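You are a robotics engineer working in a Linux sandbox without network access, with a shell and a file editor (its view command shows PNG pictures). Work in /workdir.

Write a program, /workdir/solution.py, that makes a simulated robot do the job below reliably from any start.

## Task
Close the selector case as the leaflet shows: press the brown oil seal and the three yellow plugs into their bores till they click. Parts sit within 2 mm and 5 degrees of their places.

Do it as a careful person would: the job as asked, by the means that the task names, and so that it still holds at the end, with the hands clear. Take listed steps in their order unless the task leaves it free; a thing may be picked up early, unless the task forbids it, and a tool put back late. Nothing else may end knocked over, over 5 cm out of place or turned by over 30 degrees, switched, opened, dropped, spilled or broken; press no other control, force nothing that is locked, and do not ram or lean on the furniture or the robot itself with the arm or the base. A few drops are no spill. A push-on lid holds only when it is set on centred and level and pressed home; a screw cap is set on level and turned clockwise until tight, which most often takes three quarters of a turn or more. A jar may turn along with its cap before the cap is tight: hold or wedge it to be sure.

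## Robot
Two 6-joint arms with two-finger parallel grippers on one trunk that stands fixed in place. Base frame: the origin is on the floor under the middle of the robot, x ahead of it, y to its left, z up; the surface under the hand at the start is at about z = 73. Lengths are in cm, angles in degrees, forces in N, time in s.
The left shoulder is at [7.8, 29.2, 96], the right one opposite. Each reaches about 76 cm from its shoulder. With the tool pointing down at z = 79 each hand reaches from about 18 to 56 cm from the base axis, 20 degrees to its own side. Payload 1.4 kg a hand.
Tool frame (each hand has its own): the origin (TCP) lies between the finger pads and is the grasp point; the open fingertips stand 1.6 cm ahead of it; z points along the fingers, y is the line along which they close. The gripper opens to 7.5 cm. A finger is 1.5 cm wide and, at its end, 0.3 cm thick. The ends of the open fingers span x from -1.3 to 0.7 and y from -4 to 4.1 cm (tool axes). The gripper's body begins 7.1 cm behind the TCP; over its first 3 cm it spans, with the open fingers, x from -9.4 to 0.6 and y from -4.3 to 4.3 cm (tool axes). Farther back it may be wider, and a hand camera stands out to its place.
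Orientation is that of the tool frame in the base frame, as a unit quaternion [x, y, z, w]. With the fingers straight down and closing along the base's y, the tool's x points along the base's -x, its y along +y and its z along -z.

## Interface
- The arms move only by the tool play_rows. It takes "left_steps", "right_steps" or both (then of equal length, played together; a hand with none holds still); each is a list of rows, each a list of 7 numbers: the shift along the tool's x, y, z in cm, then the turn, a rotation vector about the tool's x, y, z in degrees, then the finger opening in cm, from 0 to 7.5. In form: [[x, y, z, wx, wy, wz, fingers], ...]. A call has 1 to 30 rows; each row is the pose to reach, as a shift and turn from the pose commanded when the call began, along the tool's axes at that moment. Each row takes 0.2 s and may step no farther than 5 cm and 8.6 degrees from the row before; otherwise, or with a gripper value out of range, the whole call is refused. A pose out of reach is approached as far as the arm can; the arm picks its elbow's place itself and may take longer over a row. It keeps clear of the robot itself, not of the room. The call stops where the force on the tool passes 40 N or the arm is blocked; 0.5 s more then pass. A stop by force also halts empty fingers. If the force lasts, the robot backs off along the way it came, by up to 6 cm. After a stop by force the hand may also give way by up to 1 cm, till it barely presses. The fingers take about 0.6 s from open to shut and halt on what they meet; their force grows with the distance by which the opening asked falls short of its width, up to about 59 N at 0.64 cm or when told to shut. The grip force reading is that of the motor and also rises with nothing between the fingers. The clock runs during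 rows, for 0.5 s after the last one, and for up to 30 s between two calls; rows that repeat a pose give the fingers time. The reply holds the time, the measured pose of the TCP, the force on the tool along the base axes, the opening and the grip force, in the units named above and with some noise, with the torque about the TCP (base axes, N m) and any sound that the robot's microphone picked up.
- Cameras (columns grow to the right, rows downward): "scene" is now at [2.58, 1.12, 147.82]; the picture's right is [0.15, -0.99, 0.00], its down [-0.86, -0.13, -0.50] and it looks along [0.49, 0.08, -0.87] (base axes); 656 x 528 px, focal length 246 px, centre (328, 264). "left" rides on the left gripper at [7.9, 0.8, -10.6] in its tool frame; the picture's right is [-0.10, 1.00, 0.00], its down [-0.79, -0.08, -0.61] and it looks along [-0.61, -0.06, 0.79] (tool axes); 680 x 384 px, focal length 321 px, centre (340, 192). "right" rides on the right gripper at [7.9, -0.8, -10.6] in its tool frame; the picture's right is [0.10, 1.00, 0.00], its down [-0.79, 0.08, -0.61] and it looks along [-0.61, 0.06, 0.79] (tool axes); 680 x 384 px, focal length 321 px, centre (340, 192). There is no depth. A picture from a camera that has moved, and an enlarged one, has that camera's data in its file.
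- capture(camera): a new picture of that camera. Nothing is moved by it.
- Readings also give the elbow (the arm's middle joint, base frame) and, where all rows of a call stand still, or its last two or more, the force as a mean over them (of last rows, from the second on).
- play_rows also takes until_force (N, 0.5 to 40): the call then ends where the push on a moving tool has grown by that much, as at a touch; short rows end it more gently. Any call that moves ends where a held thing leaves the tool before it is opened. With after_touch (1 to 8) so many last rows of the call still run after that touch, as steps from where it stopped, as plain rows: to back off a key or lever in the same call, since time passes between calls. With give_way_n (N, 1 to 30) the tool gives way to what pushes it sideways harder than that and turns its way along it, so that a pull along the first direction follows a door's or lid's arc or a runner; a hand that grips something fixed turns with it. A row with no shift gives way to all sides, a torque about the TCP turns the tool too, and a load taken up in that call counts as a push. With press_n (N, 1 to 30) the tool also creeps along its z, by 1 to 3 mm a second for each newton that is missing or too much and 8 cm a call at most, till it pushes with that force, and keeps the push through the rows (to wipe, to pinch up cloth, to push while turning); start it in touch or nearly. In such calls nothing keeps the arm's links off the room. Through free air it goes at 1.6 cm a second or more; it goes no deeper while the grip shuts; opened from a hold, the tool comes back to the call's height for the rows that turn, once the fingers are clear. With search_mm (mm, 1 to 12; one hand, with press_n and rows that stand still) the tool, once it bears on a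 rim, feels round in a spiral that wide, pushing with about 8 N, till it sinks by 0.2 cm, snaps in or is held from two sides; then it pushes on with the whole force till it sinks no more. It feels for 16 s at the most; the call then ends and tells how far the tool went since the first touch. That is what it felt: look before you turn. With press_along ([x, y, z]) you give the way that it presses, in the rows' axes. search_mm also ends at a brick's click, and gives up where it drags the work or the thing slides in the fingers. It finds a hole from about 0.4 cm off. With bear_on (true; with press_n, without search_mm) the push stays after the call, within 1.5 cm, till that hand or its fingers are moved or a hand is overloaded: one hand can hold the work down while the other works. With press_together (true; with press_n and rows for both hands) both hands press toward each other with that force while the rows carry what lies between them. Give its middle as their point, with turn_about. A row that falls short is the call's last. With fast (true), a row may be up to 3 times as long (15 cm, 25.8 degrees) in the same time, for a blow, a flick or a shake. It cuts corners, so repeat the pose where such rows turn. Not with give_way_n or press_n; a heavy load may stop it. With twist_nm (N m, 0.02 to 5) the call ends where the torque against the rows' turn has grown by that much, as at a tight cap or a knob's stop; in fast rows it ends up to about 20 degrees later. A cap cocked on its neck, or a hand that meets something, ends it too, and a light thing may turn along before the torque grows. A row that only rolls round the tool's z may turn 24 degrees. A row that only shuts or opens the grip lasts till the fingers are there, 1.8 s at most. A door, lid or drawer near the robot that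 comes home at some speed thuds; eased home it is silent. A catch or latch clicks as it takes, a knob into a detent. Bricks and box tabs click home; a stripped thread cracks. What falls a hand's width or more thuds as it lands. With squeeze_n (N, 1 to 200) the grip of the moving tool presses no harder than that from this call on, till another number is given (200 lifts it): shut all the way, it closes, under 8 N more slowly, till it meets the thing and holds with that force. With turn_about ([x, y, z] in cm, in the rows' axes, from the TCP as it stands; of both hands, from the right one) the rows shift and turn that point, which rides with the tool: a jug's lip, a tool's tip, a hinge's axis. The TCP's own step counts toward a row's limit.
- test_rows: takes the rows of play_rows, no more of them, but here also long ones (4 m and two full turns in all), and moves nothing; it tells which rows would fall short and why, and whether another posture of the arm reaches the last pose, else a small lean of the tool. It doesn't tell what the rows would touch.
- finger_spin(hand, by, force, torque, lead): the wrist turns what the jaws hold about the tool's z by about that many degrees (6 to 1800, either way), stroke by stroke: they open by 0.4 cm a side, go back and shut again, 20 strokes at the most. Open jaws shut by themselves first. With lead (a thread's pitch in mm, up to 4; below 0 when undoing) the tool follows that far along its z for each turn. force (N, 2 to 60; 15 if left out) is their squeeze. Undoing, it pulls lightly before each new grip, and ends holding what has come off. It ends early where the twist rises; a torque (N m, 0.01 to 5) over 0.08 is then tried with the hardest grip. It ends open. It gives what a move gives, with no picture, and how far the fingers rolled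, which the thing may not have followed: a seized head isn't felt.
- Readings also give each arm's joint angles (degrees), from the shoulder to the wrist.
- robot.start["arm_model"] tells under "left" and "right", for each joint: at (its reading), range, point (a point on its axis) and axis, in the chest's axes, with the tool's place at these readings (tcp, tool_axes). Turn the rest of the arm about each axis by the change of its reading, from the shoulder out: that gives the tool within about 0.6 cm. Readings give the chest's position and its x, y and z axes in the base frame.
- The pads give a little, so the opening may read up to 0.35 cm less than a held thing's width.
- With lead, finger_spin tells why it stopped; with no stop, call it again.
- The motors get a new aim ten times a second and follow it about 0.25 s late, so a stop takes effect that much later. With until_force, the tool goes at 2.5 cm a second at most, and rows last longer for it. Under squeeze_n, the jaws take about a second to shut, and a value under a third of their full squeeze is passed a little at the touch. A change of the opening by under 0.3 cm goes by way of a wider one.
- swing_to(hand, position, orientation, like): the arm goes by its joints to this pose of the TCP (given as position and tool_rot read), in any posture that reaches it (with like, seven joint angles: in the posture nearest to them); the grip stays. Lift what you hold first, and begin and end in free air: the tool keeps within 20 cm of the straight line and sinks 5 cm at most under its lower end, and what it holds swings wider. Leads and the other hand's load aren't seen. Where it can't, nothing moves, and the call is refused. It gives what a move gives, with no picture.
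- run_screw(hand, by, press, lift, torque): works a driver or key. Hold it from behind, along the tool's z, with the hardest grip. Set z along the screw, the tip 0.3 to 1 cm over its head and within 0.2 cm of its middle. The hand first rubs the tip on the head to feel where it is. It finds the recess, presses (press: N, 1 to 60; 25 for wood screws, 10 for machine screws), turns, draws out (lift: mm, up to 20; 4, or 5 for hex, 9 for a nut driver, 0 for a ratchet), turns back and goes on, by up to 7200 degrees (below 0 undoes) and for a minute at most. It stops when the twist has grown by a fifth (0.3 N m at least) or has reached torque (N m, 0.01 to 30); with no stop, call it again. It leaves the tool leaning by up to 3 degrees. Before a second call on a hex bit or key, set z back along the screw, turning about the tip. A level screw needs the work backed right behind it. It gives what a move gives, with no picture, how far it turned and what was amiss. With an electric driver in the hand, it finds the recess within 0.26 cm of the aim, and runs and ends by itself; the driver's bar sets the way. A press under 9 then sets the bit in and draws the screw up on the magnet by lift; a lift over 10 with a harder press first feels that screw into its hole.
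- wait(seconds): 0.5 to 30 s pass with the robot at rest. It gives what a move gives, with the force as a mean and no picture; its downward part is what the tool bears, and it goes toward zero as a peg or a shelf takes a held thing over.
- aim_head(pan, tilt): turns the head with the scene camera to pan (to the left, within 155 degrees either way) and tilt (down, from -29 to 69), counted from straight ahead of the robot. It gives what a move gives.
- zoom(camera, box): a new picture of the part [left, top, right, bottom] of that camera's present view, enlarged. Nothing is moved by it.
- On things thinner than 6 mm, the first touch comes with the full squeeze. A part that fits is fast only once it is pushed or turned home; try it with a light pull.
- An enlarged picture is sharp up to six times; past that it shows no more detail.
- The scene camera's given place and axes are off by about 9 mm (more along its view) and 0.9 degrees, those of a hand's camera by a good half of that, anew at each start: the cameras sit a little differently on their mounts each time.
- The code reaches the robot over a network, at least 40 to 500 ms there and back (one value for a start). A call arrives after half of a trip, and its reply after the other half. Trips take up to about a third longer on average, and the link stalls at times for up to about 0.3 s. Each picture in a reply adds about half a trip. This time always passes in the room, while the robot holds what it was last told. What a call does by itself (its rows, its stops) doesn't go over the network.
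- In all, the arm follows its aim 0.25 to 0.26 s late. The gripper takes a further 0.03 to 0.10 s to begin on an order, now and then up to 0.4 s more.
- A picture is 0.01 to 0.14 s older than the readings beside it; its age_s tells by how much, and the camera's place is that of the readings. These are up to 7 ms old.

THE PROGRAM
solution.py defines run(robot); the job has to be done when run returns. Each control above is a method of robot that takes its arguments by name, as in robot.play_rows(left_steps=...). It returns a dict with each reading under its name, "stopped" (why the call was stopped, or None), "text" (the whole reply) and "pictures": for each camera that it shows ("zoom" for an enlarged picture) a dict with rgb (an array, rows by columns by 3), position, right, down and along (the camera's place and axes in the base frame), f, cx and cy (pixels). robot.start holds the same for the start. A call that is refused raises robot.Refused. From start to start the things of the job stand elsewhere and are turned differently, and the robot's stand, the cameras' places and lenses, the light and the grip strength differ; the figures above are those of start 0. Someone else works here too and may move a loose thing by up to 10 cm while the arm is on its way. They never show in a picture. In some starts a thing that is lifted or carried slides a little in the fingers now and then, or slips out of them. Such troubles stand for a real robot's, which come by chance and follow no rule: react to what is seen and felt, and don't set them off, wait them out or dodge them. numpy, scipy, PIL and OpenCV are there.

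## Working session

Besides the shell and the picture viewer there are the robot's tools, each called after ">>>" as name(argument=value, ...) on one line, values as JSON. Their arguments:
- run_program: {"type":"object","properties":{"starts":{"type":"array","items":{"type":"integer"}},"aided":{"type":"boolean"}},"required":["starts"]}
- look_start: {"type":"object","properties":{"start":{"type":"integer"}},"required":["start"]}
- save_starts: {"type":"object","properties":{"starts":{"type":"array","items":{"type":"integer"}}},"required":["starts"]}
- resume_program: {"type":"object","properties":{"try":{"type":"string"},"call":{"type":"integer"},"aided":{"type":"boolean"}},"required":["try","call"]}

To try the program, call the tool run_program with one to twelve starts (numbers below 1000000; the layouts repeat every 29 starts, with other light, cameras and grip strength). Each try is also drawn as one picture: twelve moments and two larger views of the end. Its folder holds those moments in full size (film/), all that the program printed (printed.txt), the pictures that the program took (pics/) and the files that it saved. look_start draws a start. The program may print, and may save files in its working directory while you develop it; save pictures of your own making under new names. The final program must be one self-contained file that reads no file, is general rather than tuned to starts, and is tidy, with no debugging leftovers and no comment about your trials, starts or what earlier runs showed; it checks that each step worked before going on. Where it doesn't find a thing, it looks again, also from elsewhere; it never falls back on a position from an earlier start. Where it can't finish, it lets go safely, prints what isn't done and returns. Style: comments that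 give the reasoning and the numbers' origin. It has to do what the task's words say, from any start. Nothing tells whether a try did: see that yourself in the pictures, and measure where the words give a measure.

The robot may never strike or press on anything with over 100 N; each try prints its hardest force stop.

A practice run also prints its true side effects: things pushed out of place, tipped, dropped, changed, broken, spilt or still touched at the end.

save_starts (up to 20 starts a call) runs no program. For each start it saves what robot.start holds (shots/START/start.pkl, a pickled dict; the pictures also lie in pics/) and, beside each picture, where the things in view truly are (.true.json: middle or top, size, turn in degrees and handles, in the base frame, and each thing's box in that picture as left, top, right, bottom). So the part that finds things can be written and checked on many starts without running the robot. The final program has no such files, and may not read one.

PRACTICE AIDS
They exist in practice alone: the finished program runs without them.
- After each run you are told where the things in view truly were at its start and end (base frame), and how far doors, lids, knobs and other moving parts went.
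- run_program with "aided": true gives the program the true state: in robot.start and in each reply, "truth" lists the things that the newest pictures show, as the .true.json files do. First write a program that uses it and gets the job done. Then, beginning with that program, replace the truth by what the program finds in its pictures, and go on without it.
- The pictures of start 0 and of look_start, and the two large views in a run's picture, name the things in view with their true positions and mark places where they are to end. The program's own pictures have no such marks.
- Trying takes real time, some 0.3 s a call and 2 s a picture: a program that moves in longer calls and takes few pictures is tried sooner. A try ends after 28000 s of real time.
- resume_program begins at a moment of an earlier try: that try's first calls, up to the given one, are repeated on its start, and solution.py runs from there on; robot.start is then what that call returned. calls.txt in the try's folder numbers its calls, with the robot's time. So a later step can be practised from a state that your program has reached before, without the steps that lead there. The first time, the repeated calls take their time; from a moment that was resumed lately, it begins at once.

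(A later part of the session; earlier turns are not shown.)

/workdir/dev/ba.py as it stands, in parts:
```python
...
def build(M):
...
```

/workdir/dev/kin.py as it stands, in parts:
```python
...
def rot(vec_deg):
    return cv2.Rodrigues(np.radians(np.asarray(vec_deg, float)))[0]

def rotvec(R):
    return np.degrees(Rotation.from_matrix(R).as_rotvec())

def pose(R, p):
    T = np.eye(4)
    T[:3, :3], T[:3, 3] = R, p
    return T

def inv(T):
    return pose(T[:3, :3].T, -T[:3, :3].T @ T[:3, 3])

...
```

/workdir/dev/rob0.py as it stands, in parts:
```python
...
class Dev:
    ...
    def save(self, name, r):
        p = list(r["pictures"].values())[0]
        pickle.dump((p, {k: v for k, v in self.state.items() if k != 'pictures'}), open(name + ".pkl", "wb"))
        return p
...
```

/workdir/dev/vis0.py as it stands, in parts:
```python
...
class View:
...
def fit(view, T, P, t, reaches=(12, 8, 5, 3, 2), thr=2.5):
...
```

>>> run_program(starts=[0], aided=true)

```text
start 0: the program ran to its end; ended at 194 s after 197 calls; force stops 0; side effects: none; picture: runs/004_start0/film.png
truly, at the start (base frame, cm): oil seal middle [33.4, 7.9, 73.6], turned 95.0 degrees; wide bore plug middle [50.1, 20.4, 73.8], turned 8.0 degrees; narrow bore plug middle [51.4, -16.9, 73.8], turned 69.0 degrees; narrow bore plug middle [37.3, -1.7, 73.8], turned -67.0 degrees; star knob middle [47.8, 40.7, 74.0], turned -90.0 degrees; star knob middle [55.3, 40.7, 74.0], turned -90.0 degrees
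truly, at the end (base frame, cm): oil seal middle [33.4, 7.9, 73.6], turned 95.0 degrees; wide bore plug middle [58.9, 24.2, 73.8], turned 10.0 degrees; narrow bore plug middle [51.4, -16.9, 73.8], turned 69.0 degrees; narrow bore plug middle [37.3, -1.7, 73.8], turned -67.0 degrees; leaflet middle [80.5, 9.5, 86.3], turned -95.0 degrees; star knob middle [47.8, 40.7, 74.0], turned -90.0 degrees; star knob middle [55.3, 40.7, 74.0], turned -90.0 degrees; yellow tilting fixture middle [53.1, 61.8, 79.5], turned to -0.0 degrees (shut 0.0, open 40.0)
truly, parts that move: yellow tilting fixture turns from 0 (shut) to 40 (open) degrees: -0 at the start, -0 to -0 on the way, -0 at the end
] 149.2 [52.1, 0.22, 85.02] [33.3, 50.6, 0.0, 63.7, 36.4, 90.7, 2.4] [-5.5, -4.1, -1.8]
step [0.0, 0.0, 0.2] 150.8 [52.12, 0.24, 85.06] [33.3, 50.6, 0.0, 63.6, 36.5, 90.7, 2.4] [-2.9, -2.7, -2.5]
step [0.0, 0.0, 0.2] 152.4 [52.12, 0.25, 85.1] [33.3, 50.6, 0.0, 63.6, 36.5, 90.7, 2.4] [-4.3, -2.9, -2.1]
step [0.0, 0.0, 0.2] 154.0 [52.25, 0.33, 85.34] [33.3, 50.6, 0.0, 63.2, 36.5, 90.7, 2.4] [-4.8, -3.6, -2.6]
step [0.0, 0.0, 0.2] 155.6 [52.3, 0.33, 85.55] [33.2, 50.5, 0.0, 62.8, 37.0, 90.7, 2.4] [-4.0, -3.0, -3.4]
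step [-0.0, -0.0, -0.2] 157.3 [52.29, 0.31, 85.56] [33.2, 50.5, 0.0, 62.7, 37.1, 90.7, 2.4] [-4.3, -3.3, -2.6]
step [-0.0, -0.0, -0.2] 159.0 [52.31, 0.32, 85.58] [33.2, 50.5, 0.0, 62.7, 37.1, 90.7, 2.4] [-3.3, -3.1, -2.2]
step [-0.0, -0.0, -0.2] 160.6 [52.32, 0.33, 85.59] [33.2, 50.6, 0.0, 62.7, 37.1, 90.7, 2.4] [-2.7, -1.7, -1.0]
step [-0.0, -0.0, -0.2] 162.2 [52.34, 0.34, 85.59] [33.2, 50.6, 0.0, 62.6, 37.1, 90.7, 2.4] [-1.1, -1.1, 0.1]
step [-0.0, -0.0, -0.2] 163.8 [52.34, 0.38, 85.6] [33.3, 50.6, 0.0, 62.6, 37.1, 90.7, 2.5] [2.9, 1.9, 0.0]
step [-0.0, -0.0, -0.2] 165.5 [52.33, 0.37, 85.57] [33.3, 50.6, 0.0, 62.6, 37.0, 90.7, 2.5] [0.7, 0.2, 0.0]
step [-0.0, -0.0, -0.2] 167.4 [52.31, 0.32, 85.5] [33.2, 50.6, 0.0, 62.7, 37.0, 90.7, 2.5] [3.6, 2.5, 1.2]
step [-0.0, -0.0, -0.2] 169.0 [52.3, 0.35, 85.49] [33.3, 50.6, 0.0, 62.7, 37.0, 90.7, 2.5] [4.9, 1.3, 1.9]
step [-0.0, -0.0, -0.2] 170.5 [52.33, 0.38, 85.48] [33.3, 50.7, 0.0, 62.8, 36.8, 90.7, 2.5] [3.8, 2.1, 1.5]
step [-0.0, -0.0, -0.2] 172.2 [52.43, 0.42, 85.48] [33.3, 50.7, 0.0, 62.8, 36.5, 90.7, 2.5] [3.3, 2.6, 2.4]
step [0.0, 0.0, 0.2] 173.9 [52.41, 0.41, 85.46] [33.3, 50.7, 0.0, 62.9, 36.5, 90.7, 2.5] [-1.2, -0.4, 0.6]
step [0.0, 0.0, 0.2] 175.6 [52.4, 0.43, 85.47] [33.3, 50.7, 0.0, 62.8, 36.5, 90.7, 2.5] [1.2, 0.2, 0.2]
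step [0.0, 0.0, 0.2] 177.1 [52.42, 0.4, 85.48] [33.3, 50.6, 0.0, 62.8, 36.5, 90.7, 2.5] [2.1, 0.2, 0.0]
step [0.0, 0.0, 0.2] 178.8 [52.42, 0.37, 85.48] [33.2, 50.6, 0.0, 62.9, 36.5, 90.7, 2.5] [0.0, 0.1, -0.1]
step [0.0, 0.0, 0.2] 180.4 [52.4, 0.4, 85.49] [33.3, 50.6, 0.0, 62.9, 36.5, 90.7, 2.5] [-1.5, -2.0, -1.4]
wait 183.9 [52.41, 0.41, 85.5] [33.3, 50.6, 0.0, 62.9, 36.5, 90.8, 2.5] [-1.3, -1.4, -1.0]
wait 186.7 [52.42, 0.42, 85.52] [33.3, 50.6, 0.0, 62.8, 36.5, 90.8, 2.5] [-1.2, -1.6, -0.1]
wait 189.6 [52.42, 0.42, 85.53] [33.3, 50.6, 0.0, 62.8, 36.5, 90.8, 2.5] [-1.3, -0.8, -0.7]
wait 192.4 [52.42, 0.45, 85.54] [33.3, 50.6, 0.0, 62.8, 36.5, 90.8, 2.5] [-1.3, -0.8, -0.3]
```

```bash
cd /workdir; cat runs/004*/printed.txt; ls runs/004*
```

```text
wait 76.2 [51.41, 0.43, 86.41] [33.8, 49.0, 0.0, 63.3, 38.8, 90.4, 1.8] [-10.2, -5.1, 1.2]
wait 78.0 [51.45, 0.42, 86.42] [33.8, 49.0, 0.0, 63.2, 38.7, 90.4, 1.8] [-10.0, -6.3, -0.7]
wait 79.9 [51.49, 0.41, 86.43] [33.8, 49.1, 0.0, 63.1, 38.7, 90.5, 1.8] [-10.8, -6.0, -0.9]
wait 81.8 [51.52, 0.41, 86.44] [33.8, 49.1, 0.0, 63.1, 38.7, 90.5, 1.8] [-9.3, -5.4, -0.3]
step [0.2, 0.0, 0.0] 82.8 [51.74, 0.55, 86.58] [33.7, 49.3, 0.0, 62.5, 38.7, 90.5, 1.8] [-10.7, -6.6, -1.1]
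step [0.2, 0.0, 0.0] 84.4 [51.96, 0.59, 86.64] [33.6, 49.6, 0.0, 62.0, 38.6, 90.5, 1.8] [-12.0, -6.3, -1.0]
step [0.2, 0.0, 0.0] 86.0 [52.28, 0.71, 86.71] [33.6, 50.0, 0.0, 61.2, 38.6, 90.5, 1.8] [-10.6, -6.3, -1.1]
step [0.2, 0.0, 0.0] 87.7 [52.61, 0.76, 86.69] [33.4, 50.6, 0.0, 60.3, 38.5, 90.4, 1.8] [-10.8, -6.5, 0.0]
step [0.2, 0.0, 0.0] 89.5 [52.91, 0.77, 86.71] [33.3, 51.0, 0.0, 59.7, 38.5, 90.4, 1.7] [-13.0, -6.7, -1.2]
step [-0.2, -0.0, -0.0] 91.1 [53.03, 0.85, 86.81] [33.3, 51.1, 0.0, 59.3, 38.5, 90.4, 1.8] [-6.5, -3.3, -0.2]
step [-0.2, -0.0, -0.0] 92.8 [53.05, 0.87, 86.83] [33.3, 51.1, 0.0, 59.2, 38.6, 90.5, 1.8] [2.2, 2.3, 2.4]
step [-0.2, -0.0, -0.0] 94.5 [52.61, 0.61, 86.21] [33.3, 51.2, 0.0, 60.2, 38.6, 90.5, 1.8] [5.4, 3.2, 1.6]
step [-0.2, -0.0, -0.0] 96.3 [52.31, 0.47, 85.71] [33.3, 51.2, 0.0, 61.0, 38.5, 90.5, 1.8] [5.8, 3.7, 1.8]
step [-0.2, -0.0, -0.0] 97.9 [51.98, 0.32, 85.17] [33.4, 51.2, 0.0, 62.1, 38.1, 90.5, 1.8] [7.2, 4.6, 1.5]
step [-0.2, -0.0, -0.0] 99.5 [51.89, 0.25, 84.95] [33.4, 51.2, 0.0, 62.5, 37.9, 90.5, 1.8] [7.7, 4.6, -0.2]
step [-0.2, -0.0, -0.0] 101.1 [51.66, 0.23, 84.61] [33.5, 51.2, 0.0, 63.2, 37.6, 90.5, 1.9] [9.3, 5.1, 0.9]
step [-0.2, -0.0, -0.0] 102.7 [51.33, 0.12, 84.1] [33.6, 51.2, 0.0, 64.2, 37.2, 90.5, 2.1] [10.6, 7.1, 0.2]
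step [-0.2, -0.0, -0.0] 104.3 [51.08, -0.0, 83.71] [33.6, 51.1, 0.0, 65.1, 36.7, 90.5, 2.2] [11.4, 6.5, 0.1]
step [-0.2, -0.0, -0.0] 105.9 [51.04, -0.0, 83.7] [33.6, 50.9, 0.0, 65.5, 36.5, 90.6, 2.3] [12.0, 7.0, -1.0]
step [0.2, 0.0, 0.0] 107.6 [51.04, -0.0, 83.71] [33.6, 50.9, 0.0, 65.6, 36.4, 90.6, 2.3] [7.9, 4.3, -1.2]
step [0.2, 0.0, 0.0] 109.3 [51.05, -0.02, 83.72] [33.6, 50.8, 0.0, 65.7, 36.4, 90.6, 2.3] [2.9, 2.2, -1.6]
step [0.2, 0.0, 0.0] 110.9 [51.08, -0.06, 83.74] [33.6, 50.8, 0.0, 65.7, 36.4, 90.6, 2.3] [-1.9, -2.3, -2.1]
step [0.2, 0.0, 0.0] 112.6 [51.37, 0.06, 84.1] [33.5, 50.8, 0.0, 65.1, 36.3, 90.6, 2.3] [-4.3, -3.5, -2.7]
step [0.2, 0.0, 0.0] 114.2 [51.82, 0.29, 84.64] [33.5, 50.7, 0.0, 64.2, 36.3, 90.6, 2.3] [-5.5, -2.9, -2.0]
step [0.0, 0.2, 0.0] 115.8 [52.09, 0.53, 85.08] [33.5, 50.7, 0.0, 63.4, 36.3, 90.6, 2.3] [-5.5, -4.3, -1.3]
step [0.0, 0.2, 0.0] 117.7 [52.26, 0.76, 85.4] [33.6, 50.7, 0.0, 62.9, 36.2, 90.6, 2.3] [-7.5, -5.3, -1.7]
step [0.0, 0.2, 0.0] 119.3 [52.36, 0.88, 85.6] [33.7, 50.7, 0.0, 62.6, 36.2, 90.6, 2.3] [-7.9, -6.5, -1.2]
step [0.0, 0.2, 0.0] 121.0 [52.77, 1.19, 86.35] [33.7, 50.7, 0.0, 61.3, 36.5, 90.6, 2.4] [-8.3, -7.2, -1.3]
step [0.0, 0.2, 0.0] 122.7 [52.88, 1.29, 86.62] [33.7, 50.7, 0.0, 60.7, 36.7, 90.7, 2.5] [-9.1, -6.9, -1.3]
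step [-0.0, -0.2, -0.0] 124.5 [52.89, 1.31, 86.64] [33.7, 50.7, 0.0, 60.6, 36.8, 90.7, 2.5] [-4.4, -3.6, -0.7]
step [-0.0, -0.2, -0.0] 126.3 [52.9, 1.31, 86.64] [33.7, 50.8, 0.0, 60.6, 36.8, 90.7, 2.5] [-3.3, -2.1, 0.3]
step [-0.0, -0.2, -0.0] 127.8 [52.93, 1.27, 86.64] [33.7, 50.8, 0.0, 60.6, 36.8, 90.7, 2.5] [0.7, 0.5, 2.1]
step [-0.0, -0.2, -0.0] 129.5 [52.84, 1.07, 86.41] [33.6, 50.8, 0.0, 60.9, 36.9, 90.7, 2.5] [5.4, 1.8, 1.5]
step [-0.0, -0.2, -0.0] 131.3 [52.6, 0.82, 86.0] [33.5, 50.8, 0.0, 61.6, 36.9, 90.7, 2.5] [4.8, 4.7, 2.2]
step [-0.0, -0.2, -0.0] 132.8 [52.33, 0.55, 85.51] [33.4, 50.8, 0.0, 62.4, 36.9, 90.7, 2.4] [6.7, 5.2, 0.2]
step [-0.0, -0.2, -0.0] 134.5 [52.11, 0.37, 85.17] [33.4, 50.8, 0.0, 63.0, 36.9, 90.7, 2.4] [7.9, 5.2, 0.7]
step [-0.0, -0.2, -0.0] 136.1 [52.02, 0.22, 84.99] [33.3, 50.8, 0.0, 63.3, 36.9, 90.6, 2.4] [8.4, 5.0, 1.0]
step [-0.0, -0.2, -0.0] 137.9 [51.7, -0.26, 84.38] [33.1, 50.8, 0.0, 64.4, 36.9, 90.6, 2.4] [9.1, 7.1, -0.1]
step [-0.0, -0.2, -0.0] 139.5 [51.49, -0.44, 83.99] [33.0, 50.8, 0.0, 65.2, 36.6, 90.6, 2.4] [9.4, 8.3, -0.4]
step [0.0, 0.2, 0.0] 141.2 [51.54, -0.49, 84.0] [32.9, 50.7, 0.0, 65.3, 36.5, 90.6, 2.4] [5.0, 4.1, -2.3]
step [0.0, 0.2, 0.0] 142.8 [51.52, -0.46, 84.01] [33.0, 50.7, 0.0, 65.3, 36.5, 90.7, 2.4] [1.9, 2.0, -1.8]
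step [0.0, 0.2, 0.0] 144.5 [51.5, -0.4, 84.02] [33.1, 50.7, 0.0, 65.3, 36.5, 90.7, 2.4] [-2.9, -1.4, -2.6]
step [0.0, 0.2, 0.0] 146.1 [51.82, -0.03, 84.59] [33.2, 50.7, 0.0, 64.4, 36.4, 90.7, 2.4] [-3.6, -2.9, -1.8]
step [0.0, 0.2, 0.0] 147.7 [52.02, 0.12, 84.86] [33.2, 50.6, 0.0, 63.9, 36.4, 90.7, 2.4] [-4.9, -3.8, -1.1]
step [0.0, 0.0, 0.2] 149.2 [52.1, 0.22, 85.02] [33.3, 50.6, 0.0, 63.7, 36.4, 90.7, 2.4] [-5.5, -4.1, -1.8]
step [0.0, 0.0, 0.2] 150.8 [52.12, 0.24, 85.06] [33.3, 50.6, 0.0, 63.6, 36.5, 90.7, 2.4] [-2.9, -2.7, -2.5]
step [0.0, 0.0, 0.2] 152.4 [52.12, 0.25, 85.1] [33.3, 50.6, 0.0, 63.6, 36.5, 90.7, 2.4] [-4.3, -2.9, -2.1]
step [0.0, 0.0, 0.2] 154.0 [52.25, 0.33, 85.34] [33.3, 50.6, 0.0, 63.2, 36.5, 90.7, 2.4] [-4.8, -3.6, -2.6]
step [0.0, 0.0, 0.2] 155.6 [52.3, 0.33, 85.55] [33.2, 50.5, 0.0, 62.8, 37.0, 90.7, 2.4] [-4.0, -3.0, -3.4]
step [-0.0, -0.0, -0.2] 157.3 [52.29, 0.31, 85.56] [33.2, 50.5, 0.0, 62.7, 37.1, 90.7, 2.4] [-4.3, -3.3, -2.6]
step [-0.0, -0.0, -0.2] 159.0 [52.31, 0.32, 85.58] [33.2, 50.5, 0.0, 62.7, 37.1, 90.7, 2.4] [-3.3, -3.1, -2.2]
step [-0.0, -0.0, -0.2] 160.6 [52.32, 0.33, 85.59] [33.2, 50.6, 0.0, 62.7, 37.1, 90.7, 2.4] [-2.7, -1.7, -1.0]
step [-0.0, -0.0, -0.2] 162.2 [52.34, 0.34, 85.59] [33.2, 50.6, 0.0, 62.6, 37.1, 90.7, 2.4] [-1.1, -1.1, 0.1]
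step [-0.0, -0.0, -0.2] 163.8 [52.34, 0.38, 85.6] [33.3, 50.6, 0.0, 62.6, 37.1, 90.7, 2.5] [2.9, 1.9, 0.0]
step [-0.0, -0.0, -0.2] 165.5 [52.33, 0.37, 85.57] [33.3, 50.6, 0.0, 62.6, 37.0, 90.7, 2.5] [0.7, 0.2, 0.0]
step [-0.0, -0.0, -0.2] 167.4 [52.31, 0.32, 85.5] [33.2, 50.6, 0.0, 62.7, 37.0, 90.7, 2.5] [3.6, 2.5, 1.2]
step [-0.0, -0.0, -0.2] 169.0 [52.3, 0.35, 85.49] [33.3, 50.6, 0.0, 62.7, 37.0, 90.7, 2.5] [4.9, 1.3, 1.9]
step [-0.0, -0.0, -0.2] 170.5 [52.33, 0.38, 85.48] [33.3, 50.7, 0.0, 62.8, 36.8, 90.7, 2.5] [3.8, 2.1, 1.5]
step [-0.0, -0.0, -0.2] 172.2 [52.43, 0.42, 85.48] [33.3, 50.7, 0.0, 62.8, 36.5, 90.7, 2.5] [3.3, 2.6, 2.4]
step [0.0, 0.0, 0.2] 173.9 [52.41, 0.41, 85.46] [33.3, 50.7, 0.0, 62.9, 36.5, 90.7, 2.5] [-1.2, -0.4, 0.6]
step [0.0, 0.0, 0.2] 175.6 [52.4, 0.43, 85.47] [33.3, 50.7, 0.0, 62.8, 36.5, 90.7, 2.5] [1.2, 0.2, 0.2]
step [0.0, 0.0, 0.2] 177.1 [52.42, 0.4, 85.48] [33.3, 50.6, 0.0, 62.8, 36.5, 90.7, 2.5] [2.1, 0.2, 0.0]
step [0.0, 0.0, 0.2] 178.8 [52.42, 0.37, 85.48] [33.2, 50.6, 0.0, 62.9, 36.5, 90.7, 2.5] [0.0, 0.1, -0.1]
step [0.0, 0.0, 0.2] 180.4 [52.4, 0.4, 85.49] [33.3, 50.6, 0.0, 62.9, 36.5, 90.7, 2.5] [-1.5, -2.0, -1.4]
wait 183.9 [52.41, 0.41, 85.5] [33.3, 50.6, 0.0, 62.9, 36.5, 90.8, 2.5] [-1.3, -1.4, -1.0]
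wait 186.7 [52.42, 0.42, 85.52] [33.3, 50.6, 0.0, 62.8, 36.5, 90.8, 2.5] [-1.2, -1.6, -0.1]
wait 189.6 [52.42, 0.42, 85.53] [33.3, 50.6, 0.0, 62.8, 36.5, 90.8, 2.5] [-1.3, -0.8, -0.7]
wait 192.4 [52.42, 0.45, 85.54] [33.3, 50.6, 0.0, 62.8, 36.5, 90.8, 2.5] [-1.3, -0.8, -0.3]
F_left_0.0.pkl
F_left_4.0.pkl
F_left_7.5.pkl
F_right_0.0.pkl
F_right_4.0.pkl
F_right_7.5.pkl
P_narr_0.pkl
P_narr_1.pkl
P_narr_2.pkl
P_narr_3.pkl
P_oil _0.pkl
P_oil _1.pkl
P_oil _2.pkl
P_oil _3.pkl
P_wide_0.pkl
P_wide_1.pkl
P_wide_2.pkl
P_wide_3.pkl
calls.txt
f_left_0.0.pkl
f_left_4.0.pkl
f_left_7.5.pkl
f_right_0.0.pkl
f_right_4.0.pkl
f_right_7.5.pkl
film
film.png
p_narr_0.pkl
p_narr_1.pkl
p_narr_2.pkl
p_narr_3.pkl
p_oil _0.pkl
p_oil _1.pkl
p_oil _2.pkl
p_oil _3.pkl
p_wide_0.pkl
p_wide_1.pkl
p_wide_2.pkl
p_wide_3.pkl
pics
printed.txt
s0.pkl
s1.pkl
s2.pkl
solution.py
st_000.pkl
st_001.pkl
st_002.pkl
st_003.pkl
st_004.pkl
st_005.pkl
st_006.pkl
st_007.pkl
st_008.pkl
st_009.pkl
st_010.pkl
st_011.pkl
st_012.pkl
st_013.pkl
st_014.pkl
st_015.pkl
st_016.pkl
st_017.pkl
st_018.pkl
st_019.pkl
st_020.pkl
st_021.pkl
st_022.pkl
st_023.pkl
st_024.pkl
st_025.pkl
st_026.pkl
st_027.pkl
st_028.pkl
st_029.pkl
st_030.pkl
st_031.pkl
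st_032.pkl
st_033.pkl
st_034.pkl
st_035.pkl
st_036.pkl
st_037.pkl
st_038.pkl
st_039.pkl
st_040.pkl
st_041.pkl
st_042.pkl
st_043.pkl
st_044.pkl
st_045.pkl
st_046.pkl
st_047.pkl
st_048.pkl
st_049.pkl
st_050.pkl
st_051.pkl
st_052.pkl
st_053.pkl
st_054.pkl
st_055.pkl
st_056.pkl
st_057.pkl
st_058.pkl
st_059.pkl
```

```bash
cd /workdir/dev; cat > pk.py <<'EOF'
import sys,pickle,os
from PIL import Image
out,cols=sys.argv[1],int(sys.argv[2]); fs=sys.argv[3:]
ims=[Image.fromarray(pickle.load(open(f,'rb'))[0]['rgb']) for f in fs]
w=max(i.width for i in ims);h=max(i.height for i in ims)
W=Image.new('RGB',(w*cols,h*((len(ims)+cols-1)//cols)))
for k,i in enumerate(ims): W.paste(i,(w*(k%cols),h*(k//cols)))
W.save(out)
EOF
R=../runs/004_start0; python3 pk.py ../pics/z.png 2 $R/f_left_7.5.pkl $R/f_right_7.5.pkl $R/f_left_4.0.pkl $R/f_right_4.0.pkl $R/f_left_0.0.pkl $R/f_right_0.0.pkl $R/F_left_0.0.pkl $R/F_right_4.0.pkl;  python3 pk.py ../pics/z2.png 3 $R/P_oil*[123].pkl $R/P_narr_[123].pkl $R/p_wide_0.pkl $R/p_wide_2.pkl $R/st_000.pkl;  python3 pk.py ../pics/z3.png 3 $R/s?.pkl
```

```text
(no output)
```

View /workdir/pics/z.png

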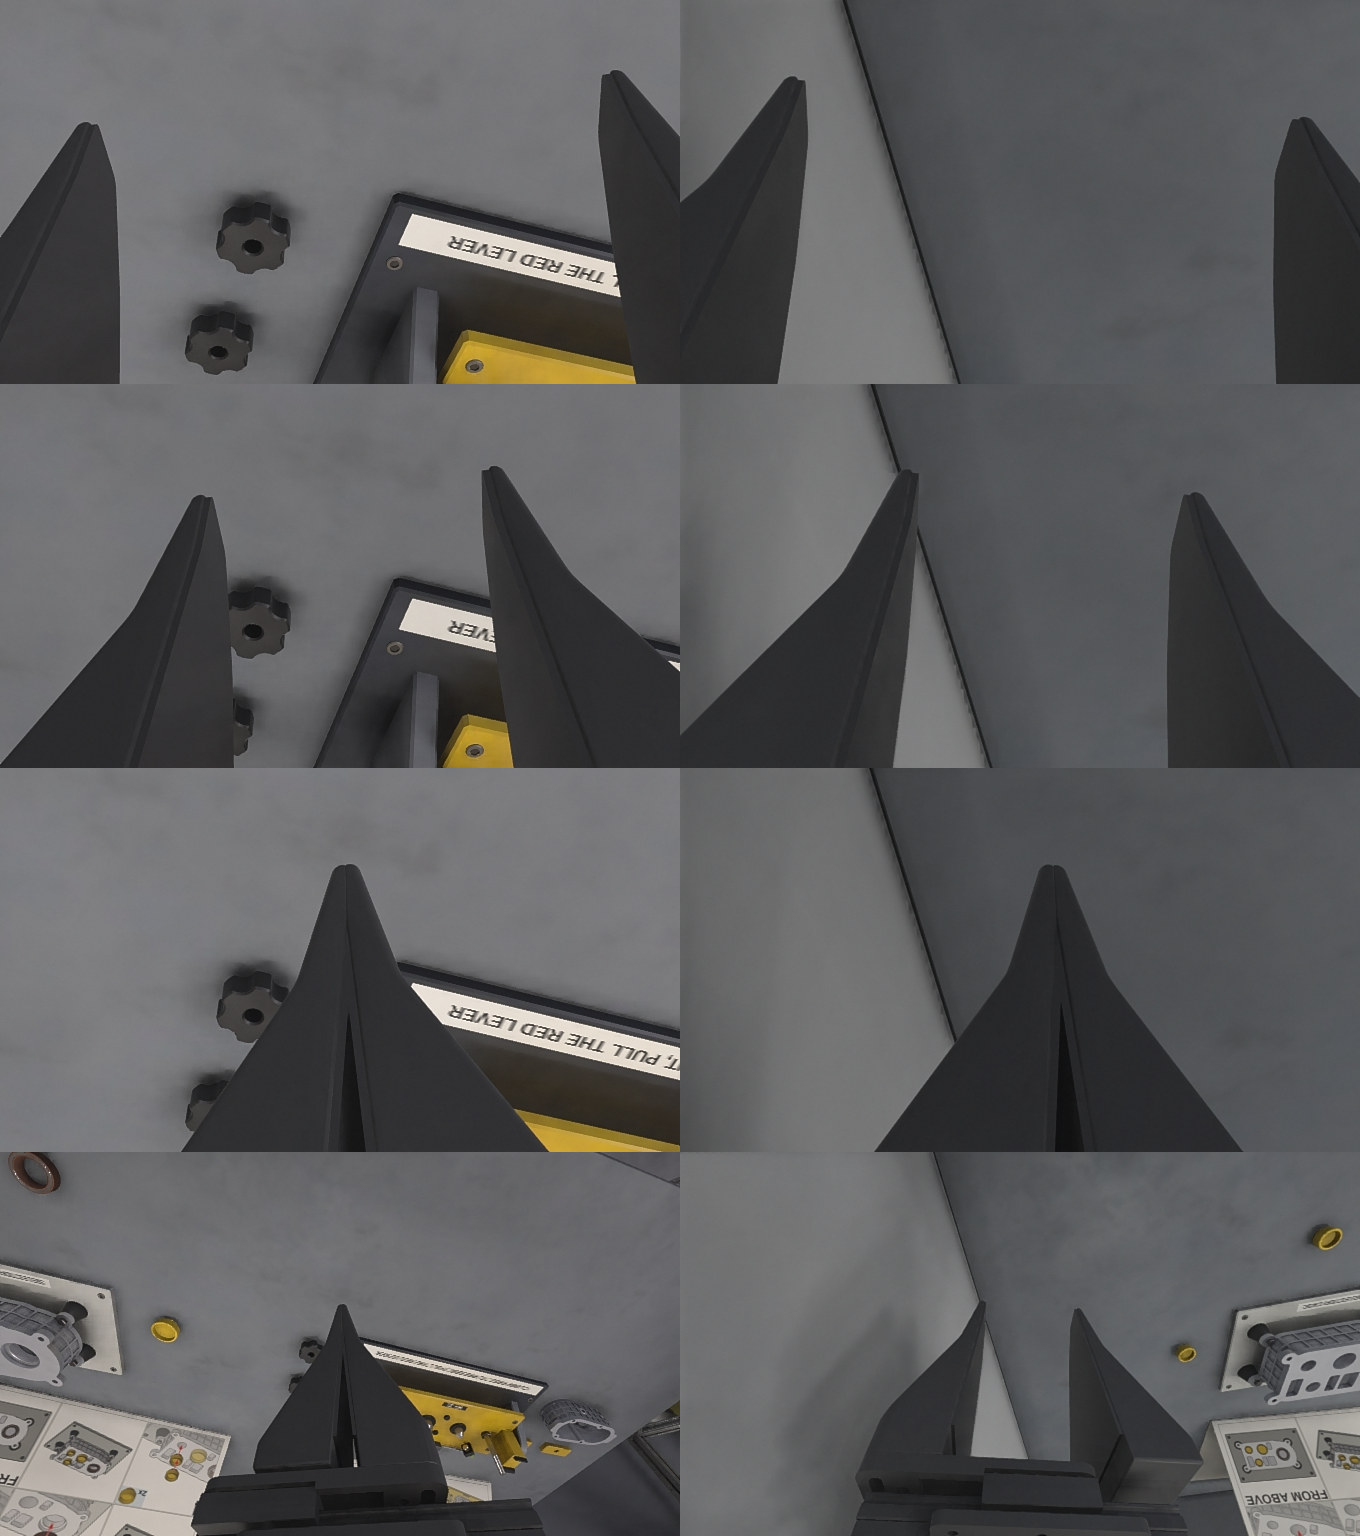

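View /workdir/pics/z2.png

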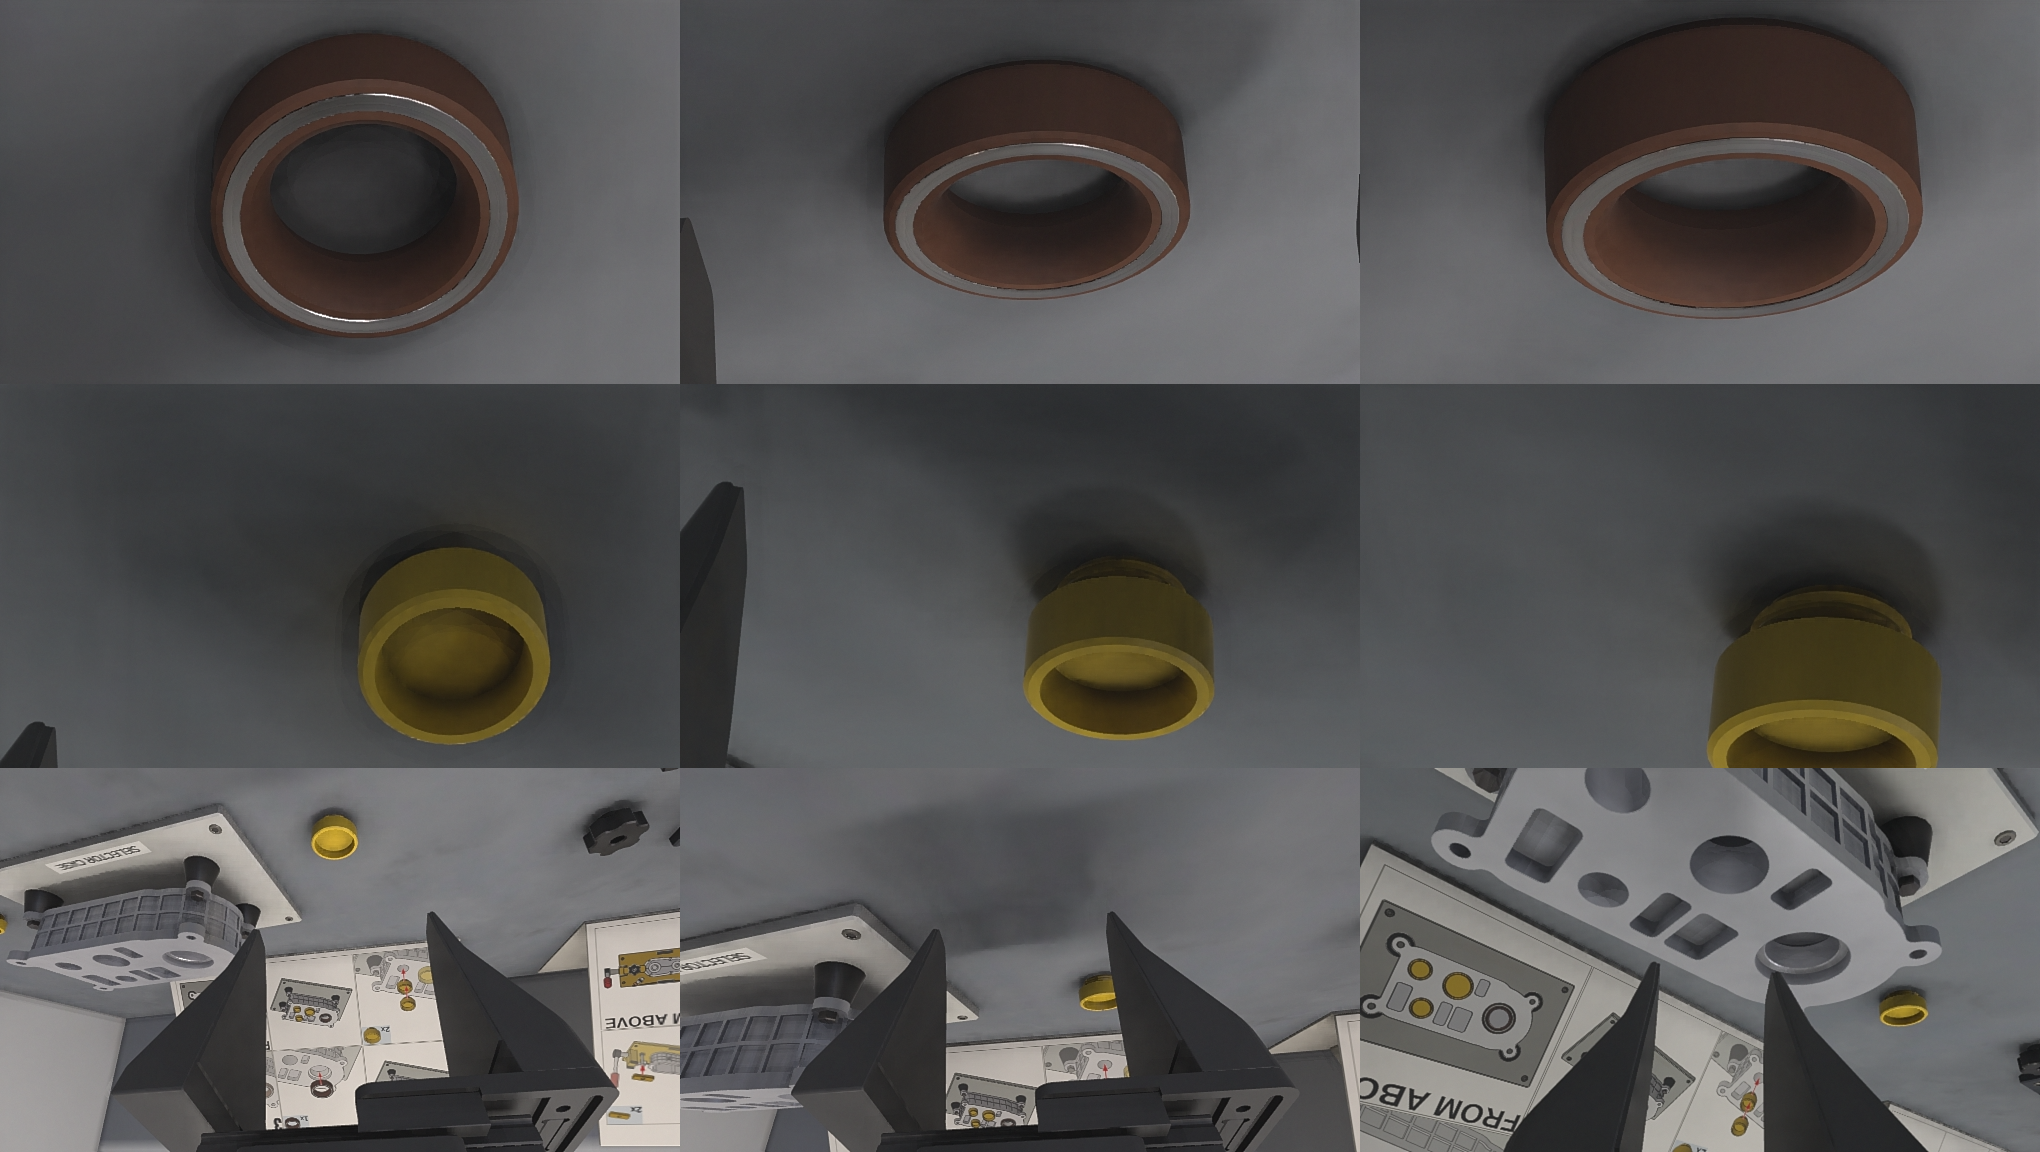

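View /workdir/pics/z3.png

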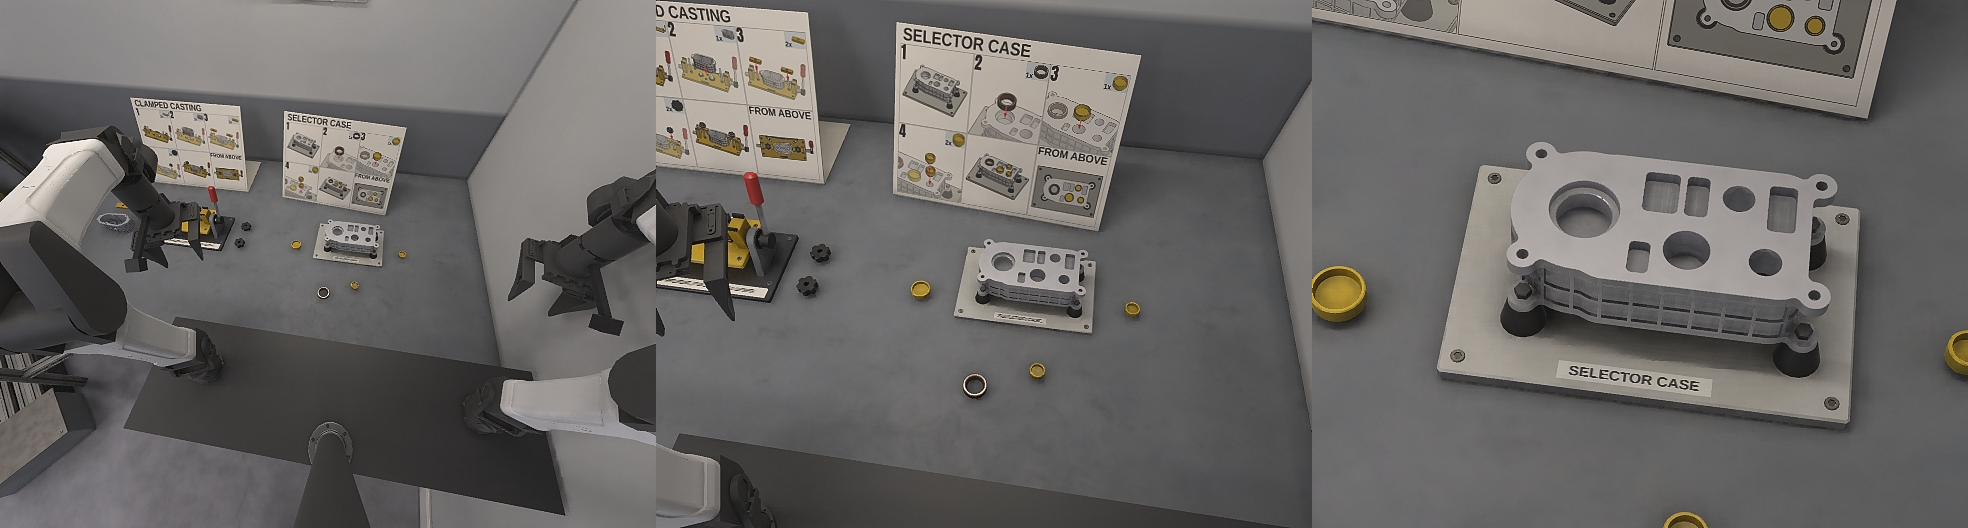

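```bash
cd /workdir/dev; cat > t6.py <<'EOF'
from ba import *
_,M=pickle.load(open('ba1.pkl','rb'))
P,t=build(M); top=P[:,2]==0; P=P[top]*1.013; t=t[top]
R='../runs/004_start0/'
v=View(pickle.load(open(R+'s0.pkl','rb'))[0])
for u in ((500,365),(470,180),(490,300)):
    d=v.T[:3,:3]@np.r_[(np.array(u)-v.c)/v.f,1]; print('wall',v.T[:3,3]+d*(73-v.T[2,3])/d[2])
def pnp(v,c):
    ob=np.array([[*M[n][:2],0] for n in c])*1.013; im=np.array(list(c.values()),float)
    K=np.array([[v.f,0,v.c[0]],[0,v.f,v.c[1]],[0,0,1]])
    _,rv,tv=cv2.solvePnP(ob,im,K,None,flags=cv2.SOLVEPNP_IPPE)
    return pose(cv2.Rodrigues(rv)[0],tv.ravel())
v=View(pickle.load(open(R+'s2.pkl','rb'))[0])
T=pnp(v,dict(l1=(1541-1312,153),l2=(1822-1312,186),l3=(1522-1312,254),l4=(1813-1312,296),seal=(1584-1312,209)))
T,q,e=fit(v,T,P,t,(4,3,2)); W=v.T@T; print(q,e,W[:3,3],rotvec(W[:3,:3]))
W0=pose(rot([0,0,rotvec(W[:3,:3])[2]]),W[:3,3])
prev=None
for i in range(60):
    p,st=pickle.load(open(R+f'st_{i:03d}.pkl','rb')); v=View(p)
    if prev is None: T=pnp(v,dict(l2=(1461-1360,850-768),n2=(1617-1360,779-768),wide=(1729-1360,864-768),n1=(1603-1360,889-768),seal=(1803-1360,959-768),l3=(1921-1360,953-768)))
    else: T=inv(v.T)@prev
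    T,q,e=fit(v,T,P,t,(8,6,4,3,2)); prev=v.T@T
    tool=pose(Rotation.from_quat(st['right_tool_rot']).as_matrix(),st['right_position'])
    if i==0: X=inv(v.T)@tool
    true=W0@inv(T)@X; read=v.T@X
    print(i,'%.2f %.2f'%(q,e),'read',read[:3,3].round(2),'true-read',(true[:3,3]-read[:3,3]).round(2),rotvec(true[:3,:3]@read[:3,:3].T).round(2),st['right_ft_force'])
EOF
python3 t6.py
```

```text
wall [ 19.54401382 -45.78231566  73.        ]
wall [ 95.71701645 -47.22698295  73.        ]
wall [ 39.44770029 -46.33205374  73.        ]
0.9927007299270073 0.07777928471903492 [52.91113946  0.6202352  81.86638958] [ -0.24028507  -0.39152427 -89.85079681]
0 0.83 0.09 read [51.74  0.55 86.58] true-read [-0.53 -1.43  1.03] [-3.1   1.49  1.72] [-10.7, -6.6, -1.1]
1 0.82 0.10 read [52.    0.58 86.53] true-read [-0.54 -1.41  1.04] [-3.1   1.46  1.71] [-12.0, -6.3, -1.0]
2 0.82 0.10 read [52.28  0.71 86.68] true-read [-0.54 -1.41  1.03] [-3.12  1.47  1.71] [-10.6, -6.3, -1.1]
3 0.82 0.10 read [52.63  0.78 86.67] true-read [-0.54 -1.42  1.01] [-3.11  1.46  1.68] [-10.8, -6.5, 0.0]
4 0.81 0.10 read [53.01  0.83 86.79] true-read [-0.55 -1.41  0.99] [-3.13  1.45  1.65] [-13.0, -6.7, -1.2]
5 0.81 0.10 read [53.04  0.83 86.81] true-read [-0.56 -1.41  0.97] [-3.14  1.46  1.64] [-6.5, -3.3, -0.2]
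6 0.82 0.10 read [53.05  0.84 86.81] true-read [-0.57 -1.45  0.95] [-3.16  1.48  1.64] [2.2, 2.3, 2.4]
7 0.83 0.10 read [52.64  0.61 86.18] true-read [-0.56 -1.49  0.95] [-3.14  1.53  1.65] [5.4, 3.2, 1.6]
8 0.83 0.10 read [52.34  0.46 85.72] true-read [-0.53 -1.53  0.92] [-3.14  1.58  1.63] [5.8, 3.7, 1.8]
9 0.82 0.10 read [52.05  0.33 85.18] true-read [-0.51 -1.59  0.91] [-3.14  1.62  1.61] [7.2, 4.6, 1.5]
10 0.82 0.10 read [51.9   0.26 84.93] true-read [-0.49 -1.6   0.92] [-3.15  1.62  1.58] [7.7, 4.6, -0.2]
11 0.81 0.11 read [51.67  0.26 84.62] true-read [-0.44 -1.7   0.88] [-3.14  1.67  1.5 ] [9.3, 5.1, 0.9]
12 0.79 0.10 read [51.39  0.14 84.1 ] true-read [-0.44 -1.74  0.87] [-3.15  1.7   1.48] [10.6, 7.1, 0.2]
13 0.77 0.11 read [5.114e+01 3.000e-02 8.371e+01] true-read [-0.41 -1.76  0.87] [-3.16  1.71  1.48] [11.4, 6.5, 0.1]
14 0.77 0.11 read [51.09 -0.   83.72] true-read [-0.43 -1.77  0.86] [-3.13  1.72  1.48] [12.0, 7.0, -1.0]
15 0.77 0.10 read [51.08 -0.   83.73] true-read [-0.43 -1.76  0.86] [-3.12  1.7   1.48] [7.9, 4.3, -1.2]
16 0.77 0.11 read [ 5.107e+01 -2.000e-02  8.373e+01] true-read [-0.42 -1.73  0.89] [-3.12  1.69  1.49] [2.9, 2.2, -1.6]
17 0.77 0.10 read [ 5.111e+01 -4.000e-02  8.375e+01] true-read [-0.44 -1.69  0.9 ] [-3.12  1.69  1.53] [-1.9, -2.3, -2.1]
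18 0.79 0.10 read [51.46  0.11 84.21] true-read [-0.45 -1.61  0.92] [-3.12  1.61  1.53] [-4.3, -3.5, -2.7]
19 0.82 0.10 read [51.94  0.33 84.77] true-read [-0.49 -1.54  0.93] [-3.13  1.58  1.59] [-5.5, -2.9, -2.0]
20 0.83 0.10 read [52.09  0.56 85.1 ] true-read [-0.43 -1.63  0.91] [-3.13  1.56  1.49] [-5.5, -4.3, -1.3]
21 0.84 0.11 read [52.28  0.78 85.41] true-read [-0.39 -1.7   0.92] [-3.13  1.52  1.41] [-7.5, -5.3, -1.7]
22 0.84 0.10 read [52.51  0.99 85.83] true-read [-0.35 -1.72  0.91] [-3.12  1.46  1.35] [-7.9, -6.5, -1.2]
23 0.83 0.10 read [52.75  1.18 86.33] true-read [-0.34 -1.74  0.92] [-3.13  1.44  1.34] [-8.3, -7.2, -1.3]
24 0.81 0.10 read [52.89  1.3  86.6 ] true-read [-0.33 -1.74  0.95] [-3.16  1.45  1.3 ] [-9.1, -6.9, -1.3]
25 0.81 0.11 read [52.9   1.31 86.61] true-read [-0.35 -1.73  0.94] [-3.17  1.46  1.3 ] [-4.4, -3.6, -0.7]
26 0.81 0.10 read [52.9   1.31 86.61] true-read [-0.36 -1.72  0.93] [-3.16  1.47  1.32] [-3.3, -2.1, 0.3]
27 0.81 0.10 read [52.93  1.26 86.61] true-read [-0.4  -1.67  0.92] [-3.16  1.46  1.36] [0.7, 0.5, 2.1]
28 0.83 0.10 read [52.85  1.1  86.37] true-read [-0.47 -1.62  0.91] [-3.18  1.49  1.46] [5.4, 1.8, 1.5]
29 0.84 0.10 read [52.61  0.82 85.98] true-read [-0.51 -1.52  0.9 ] [-3.14  1.5   1.56] [4.8, 4.7, 2.2]
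30 0.83 0.10 read [52.34  0.55 85.51] true-read [-0.56 -1.47  0.89] [-3.16  1.58  1.63] [6.7, 5.2, 0.2]
31 0.82 0.09 read [52.11  0.37 85.15] true-read [-0.58 -1.47  0.91] [-3.16  1.59  1.65] [7.9, 5.2, 0.7]
32 0.82 0.10 read [52.03  0.2  84.97] true-read [-0.6  -1.46  0.9 ] [-3.15  1.62  1.63] [8.4, 5.0, 1.0]
33 0.80 0.10 read [51.72 -0.25 84.39] true-read [-0.6  -1.48  0.89] [-3.15  1.66  1.64] [9.1, 7.1, -0.1]
34 0.80 0.10 read [51.57 -0.46 83.98] true-read [-0.62 -1.47  0.9 ] [-3.14  1.7   1.65] [9.4, 8.3, -0.4]
35 0.81 0.09 read [51.57 -0.49 83.98] true-read [-0.6  -1.46  0.91] [-3.12  1.69  1.65] [5.0, 4.1, -2.3]
36 0.81 0.09 read [51.55 -0.44 84.  ] true-read [-0.57 -1.51  0.92] [-3.12  1.68  1.62] [1.9, 2.0, -1.8]
37 0.81 0.09 read [51.48 -0.39 84.05] true-read [-0.48 -1.55  0.9 ] [-3.14  1.67  1.57] [-2.9, -1.4, -2.6]
38 0.82 0.09 read [ 5.186e+01 -1.000e-02  8.460e+01] true-read [-0.43 -1.66  0.92] [-3.12  1.6   1.42] [-3.6, -2.9, -1.8]
39 0.82 0.10 read [52.01  0.14 84.86] true-read [-0.4  -1.69  0.92] [-3.11  1.59  1.37] [-4.9, -3.8, -1.1]
40 0.82 0.09 read [52.1   0.22 85.02] true-read [-0.39 -1.7   0.9 ] [-3.13  1.59  1.38] [-5.5, -4.1, -1.8]
41 0.82 0.10 read [52.11  0.23 85.07] true-read [-0.39 -1.7   0.88] [-3.14  1.59  1.37] [-2.9, -2.7, -2.5]
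42 0.83 0.10 read [52.15  0.27 85.1 ] true-read [-0.41 -1.72  0.88] [-3.13  1.59  1.37] [-4.3, -2.9, -2.1]
43 0.83 0.10 read [52.25  0.34 85.31] true-read [-0.39 -1.71  0.89] [-3.15  1.57  1.36] [-4.8, -3.6, -2.6]
44 0.84 0.10 read [52.29  0.31 85.54] true-read [-0.43 -1.66  0.87] [-3.14  1.57  1.39] [-4.0, -3.0, -3.4]
45 0.84 0.10 read [52.31  0.31 85.56] true-read [-0.44 -1.65  0.88] [-3.14  1.58  1.39] [-4.3, -3.3, -2.6]
46 0.84 0.10 read [52.33  0.32 85.58] true-read [-0.44 -1.65  0.89] [-3.13  1.57  1.41] [-3.3, -3.1, -2.2]
47 0.84 0.10 read [52.32  0.34 85.59] true-read [-0.42 -1.66  0.9 ] [-3.14  1.59  1.39] [-2.7, -1.7, -1.0]
48 0.84 0.10 read [52.33  0.35 85.6 ] true-read [-0.43 -1.66  0.91] [-3.14  1.59  1.4 ] [-1.1, -1.1, 0.1]
49 0.84 0.09 read [52.33  0.39 85.6 ] true-read [-0.43 -1.7   0.91] [-3.14  1.6   1.38] [2.9, 1.9, 0.0]
50 0.84 0.10 read [52.33  0.37 85.57] true-read [-0.43 -1.68  0.94] [-3.14  1.59  1.39] [0.7, 0.2, 0.0]
51 0.84 0.10 read [52.29  0.33 85.5 ] true-read [-0.44 -1.67  0.94] [-3.14  1.57  1.41] [3.6, 2.5, 1.2]
52 0.84 0.10 read [52.32  0.37 85.49] true-read [-0.44 -1.69  0.95] [-3.14  1.57  1.41] [4.9, 1.3, 1.9]
53 0.84 0.10 read [52.37  0.39 85.47] true-read [-0.46 -1.69  0.96] [-3.14  1.57  1.41] [3.8, 2.1, 1.5]
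54 0.85 0.10 read [52.44  0.45 85.45] true-read [-0.44 -1.68  0.99] [-3.14  1.56  1.39] [3.3, 2.6, 2.4]
55 0.85 0.11 read [52.42  0.43 85.43] true-read [-0.43 -1.67  0.99] [-3.13  1.54  1.4 ] [-1.2, -0.4, 0.6]
56 0.85 0.10 read [52.4   0.46 85.44] true-read [-0.42 -1.7   0.97] [-3.14  1.56  1.38] [1.2, 0.2, 0.2]
57 0.85 0.10 read [52.42  0.42 85.45] true-read [-0.44 -1.66  0.95] [-3.14  1.56  1.42] [2.1, 0.2, 0.0]
58 0.85 0.09 read [52.43  0.4  85.46] true-read [-0.45 -1.64  0.94] [-3.15  1.56  1.43] [0.0, 0.1, -0.1]
59 0.85 0.10 read [52.41  0.43 85.47] true-read [-0.42 -1.67  0.94] [-3.14  1.56  1.4 ] [-1.5, -2.0, -1.4]
```

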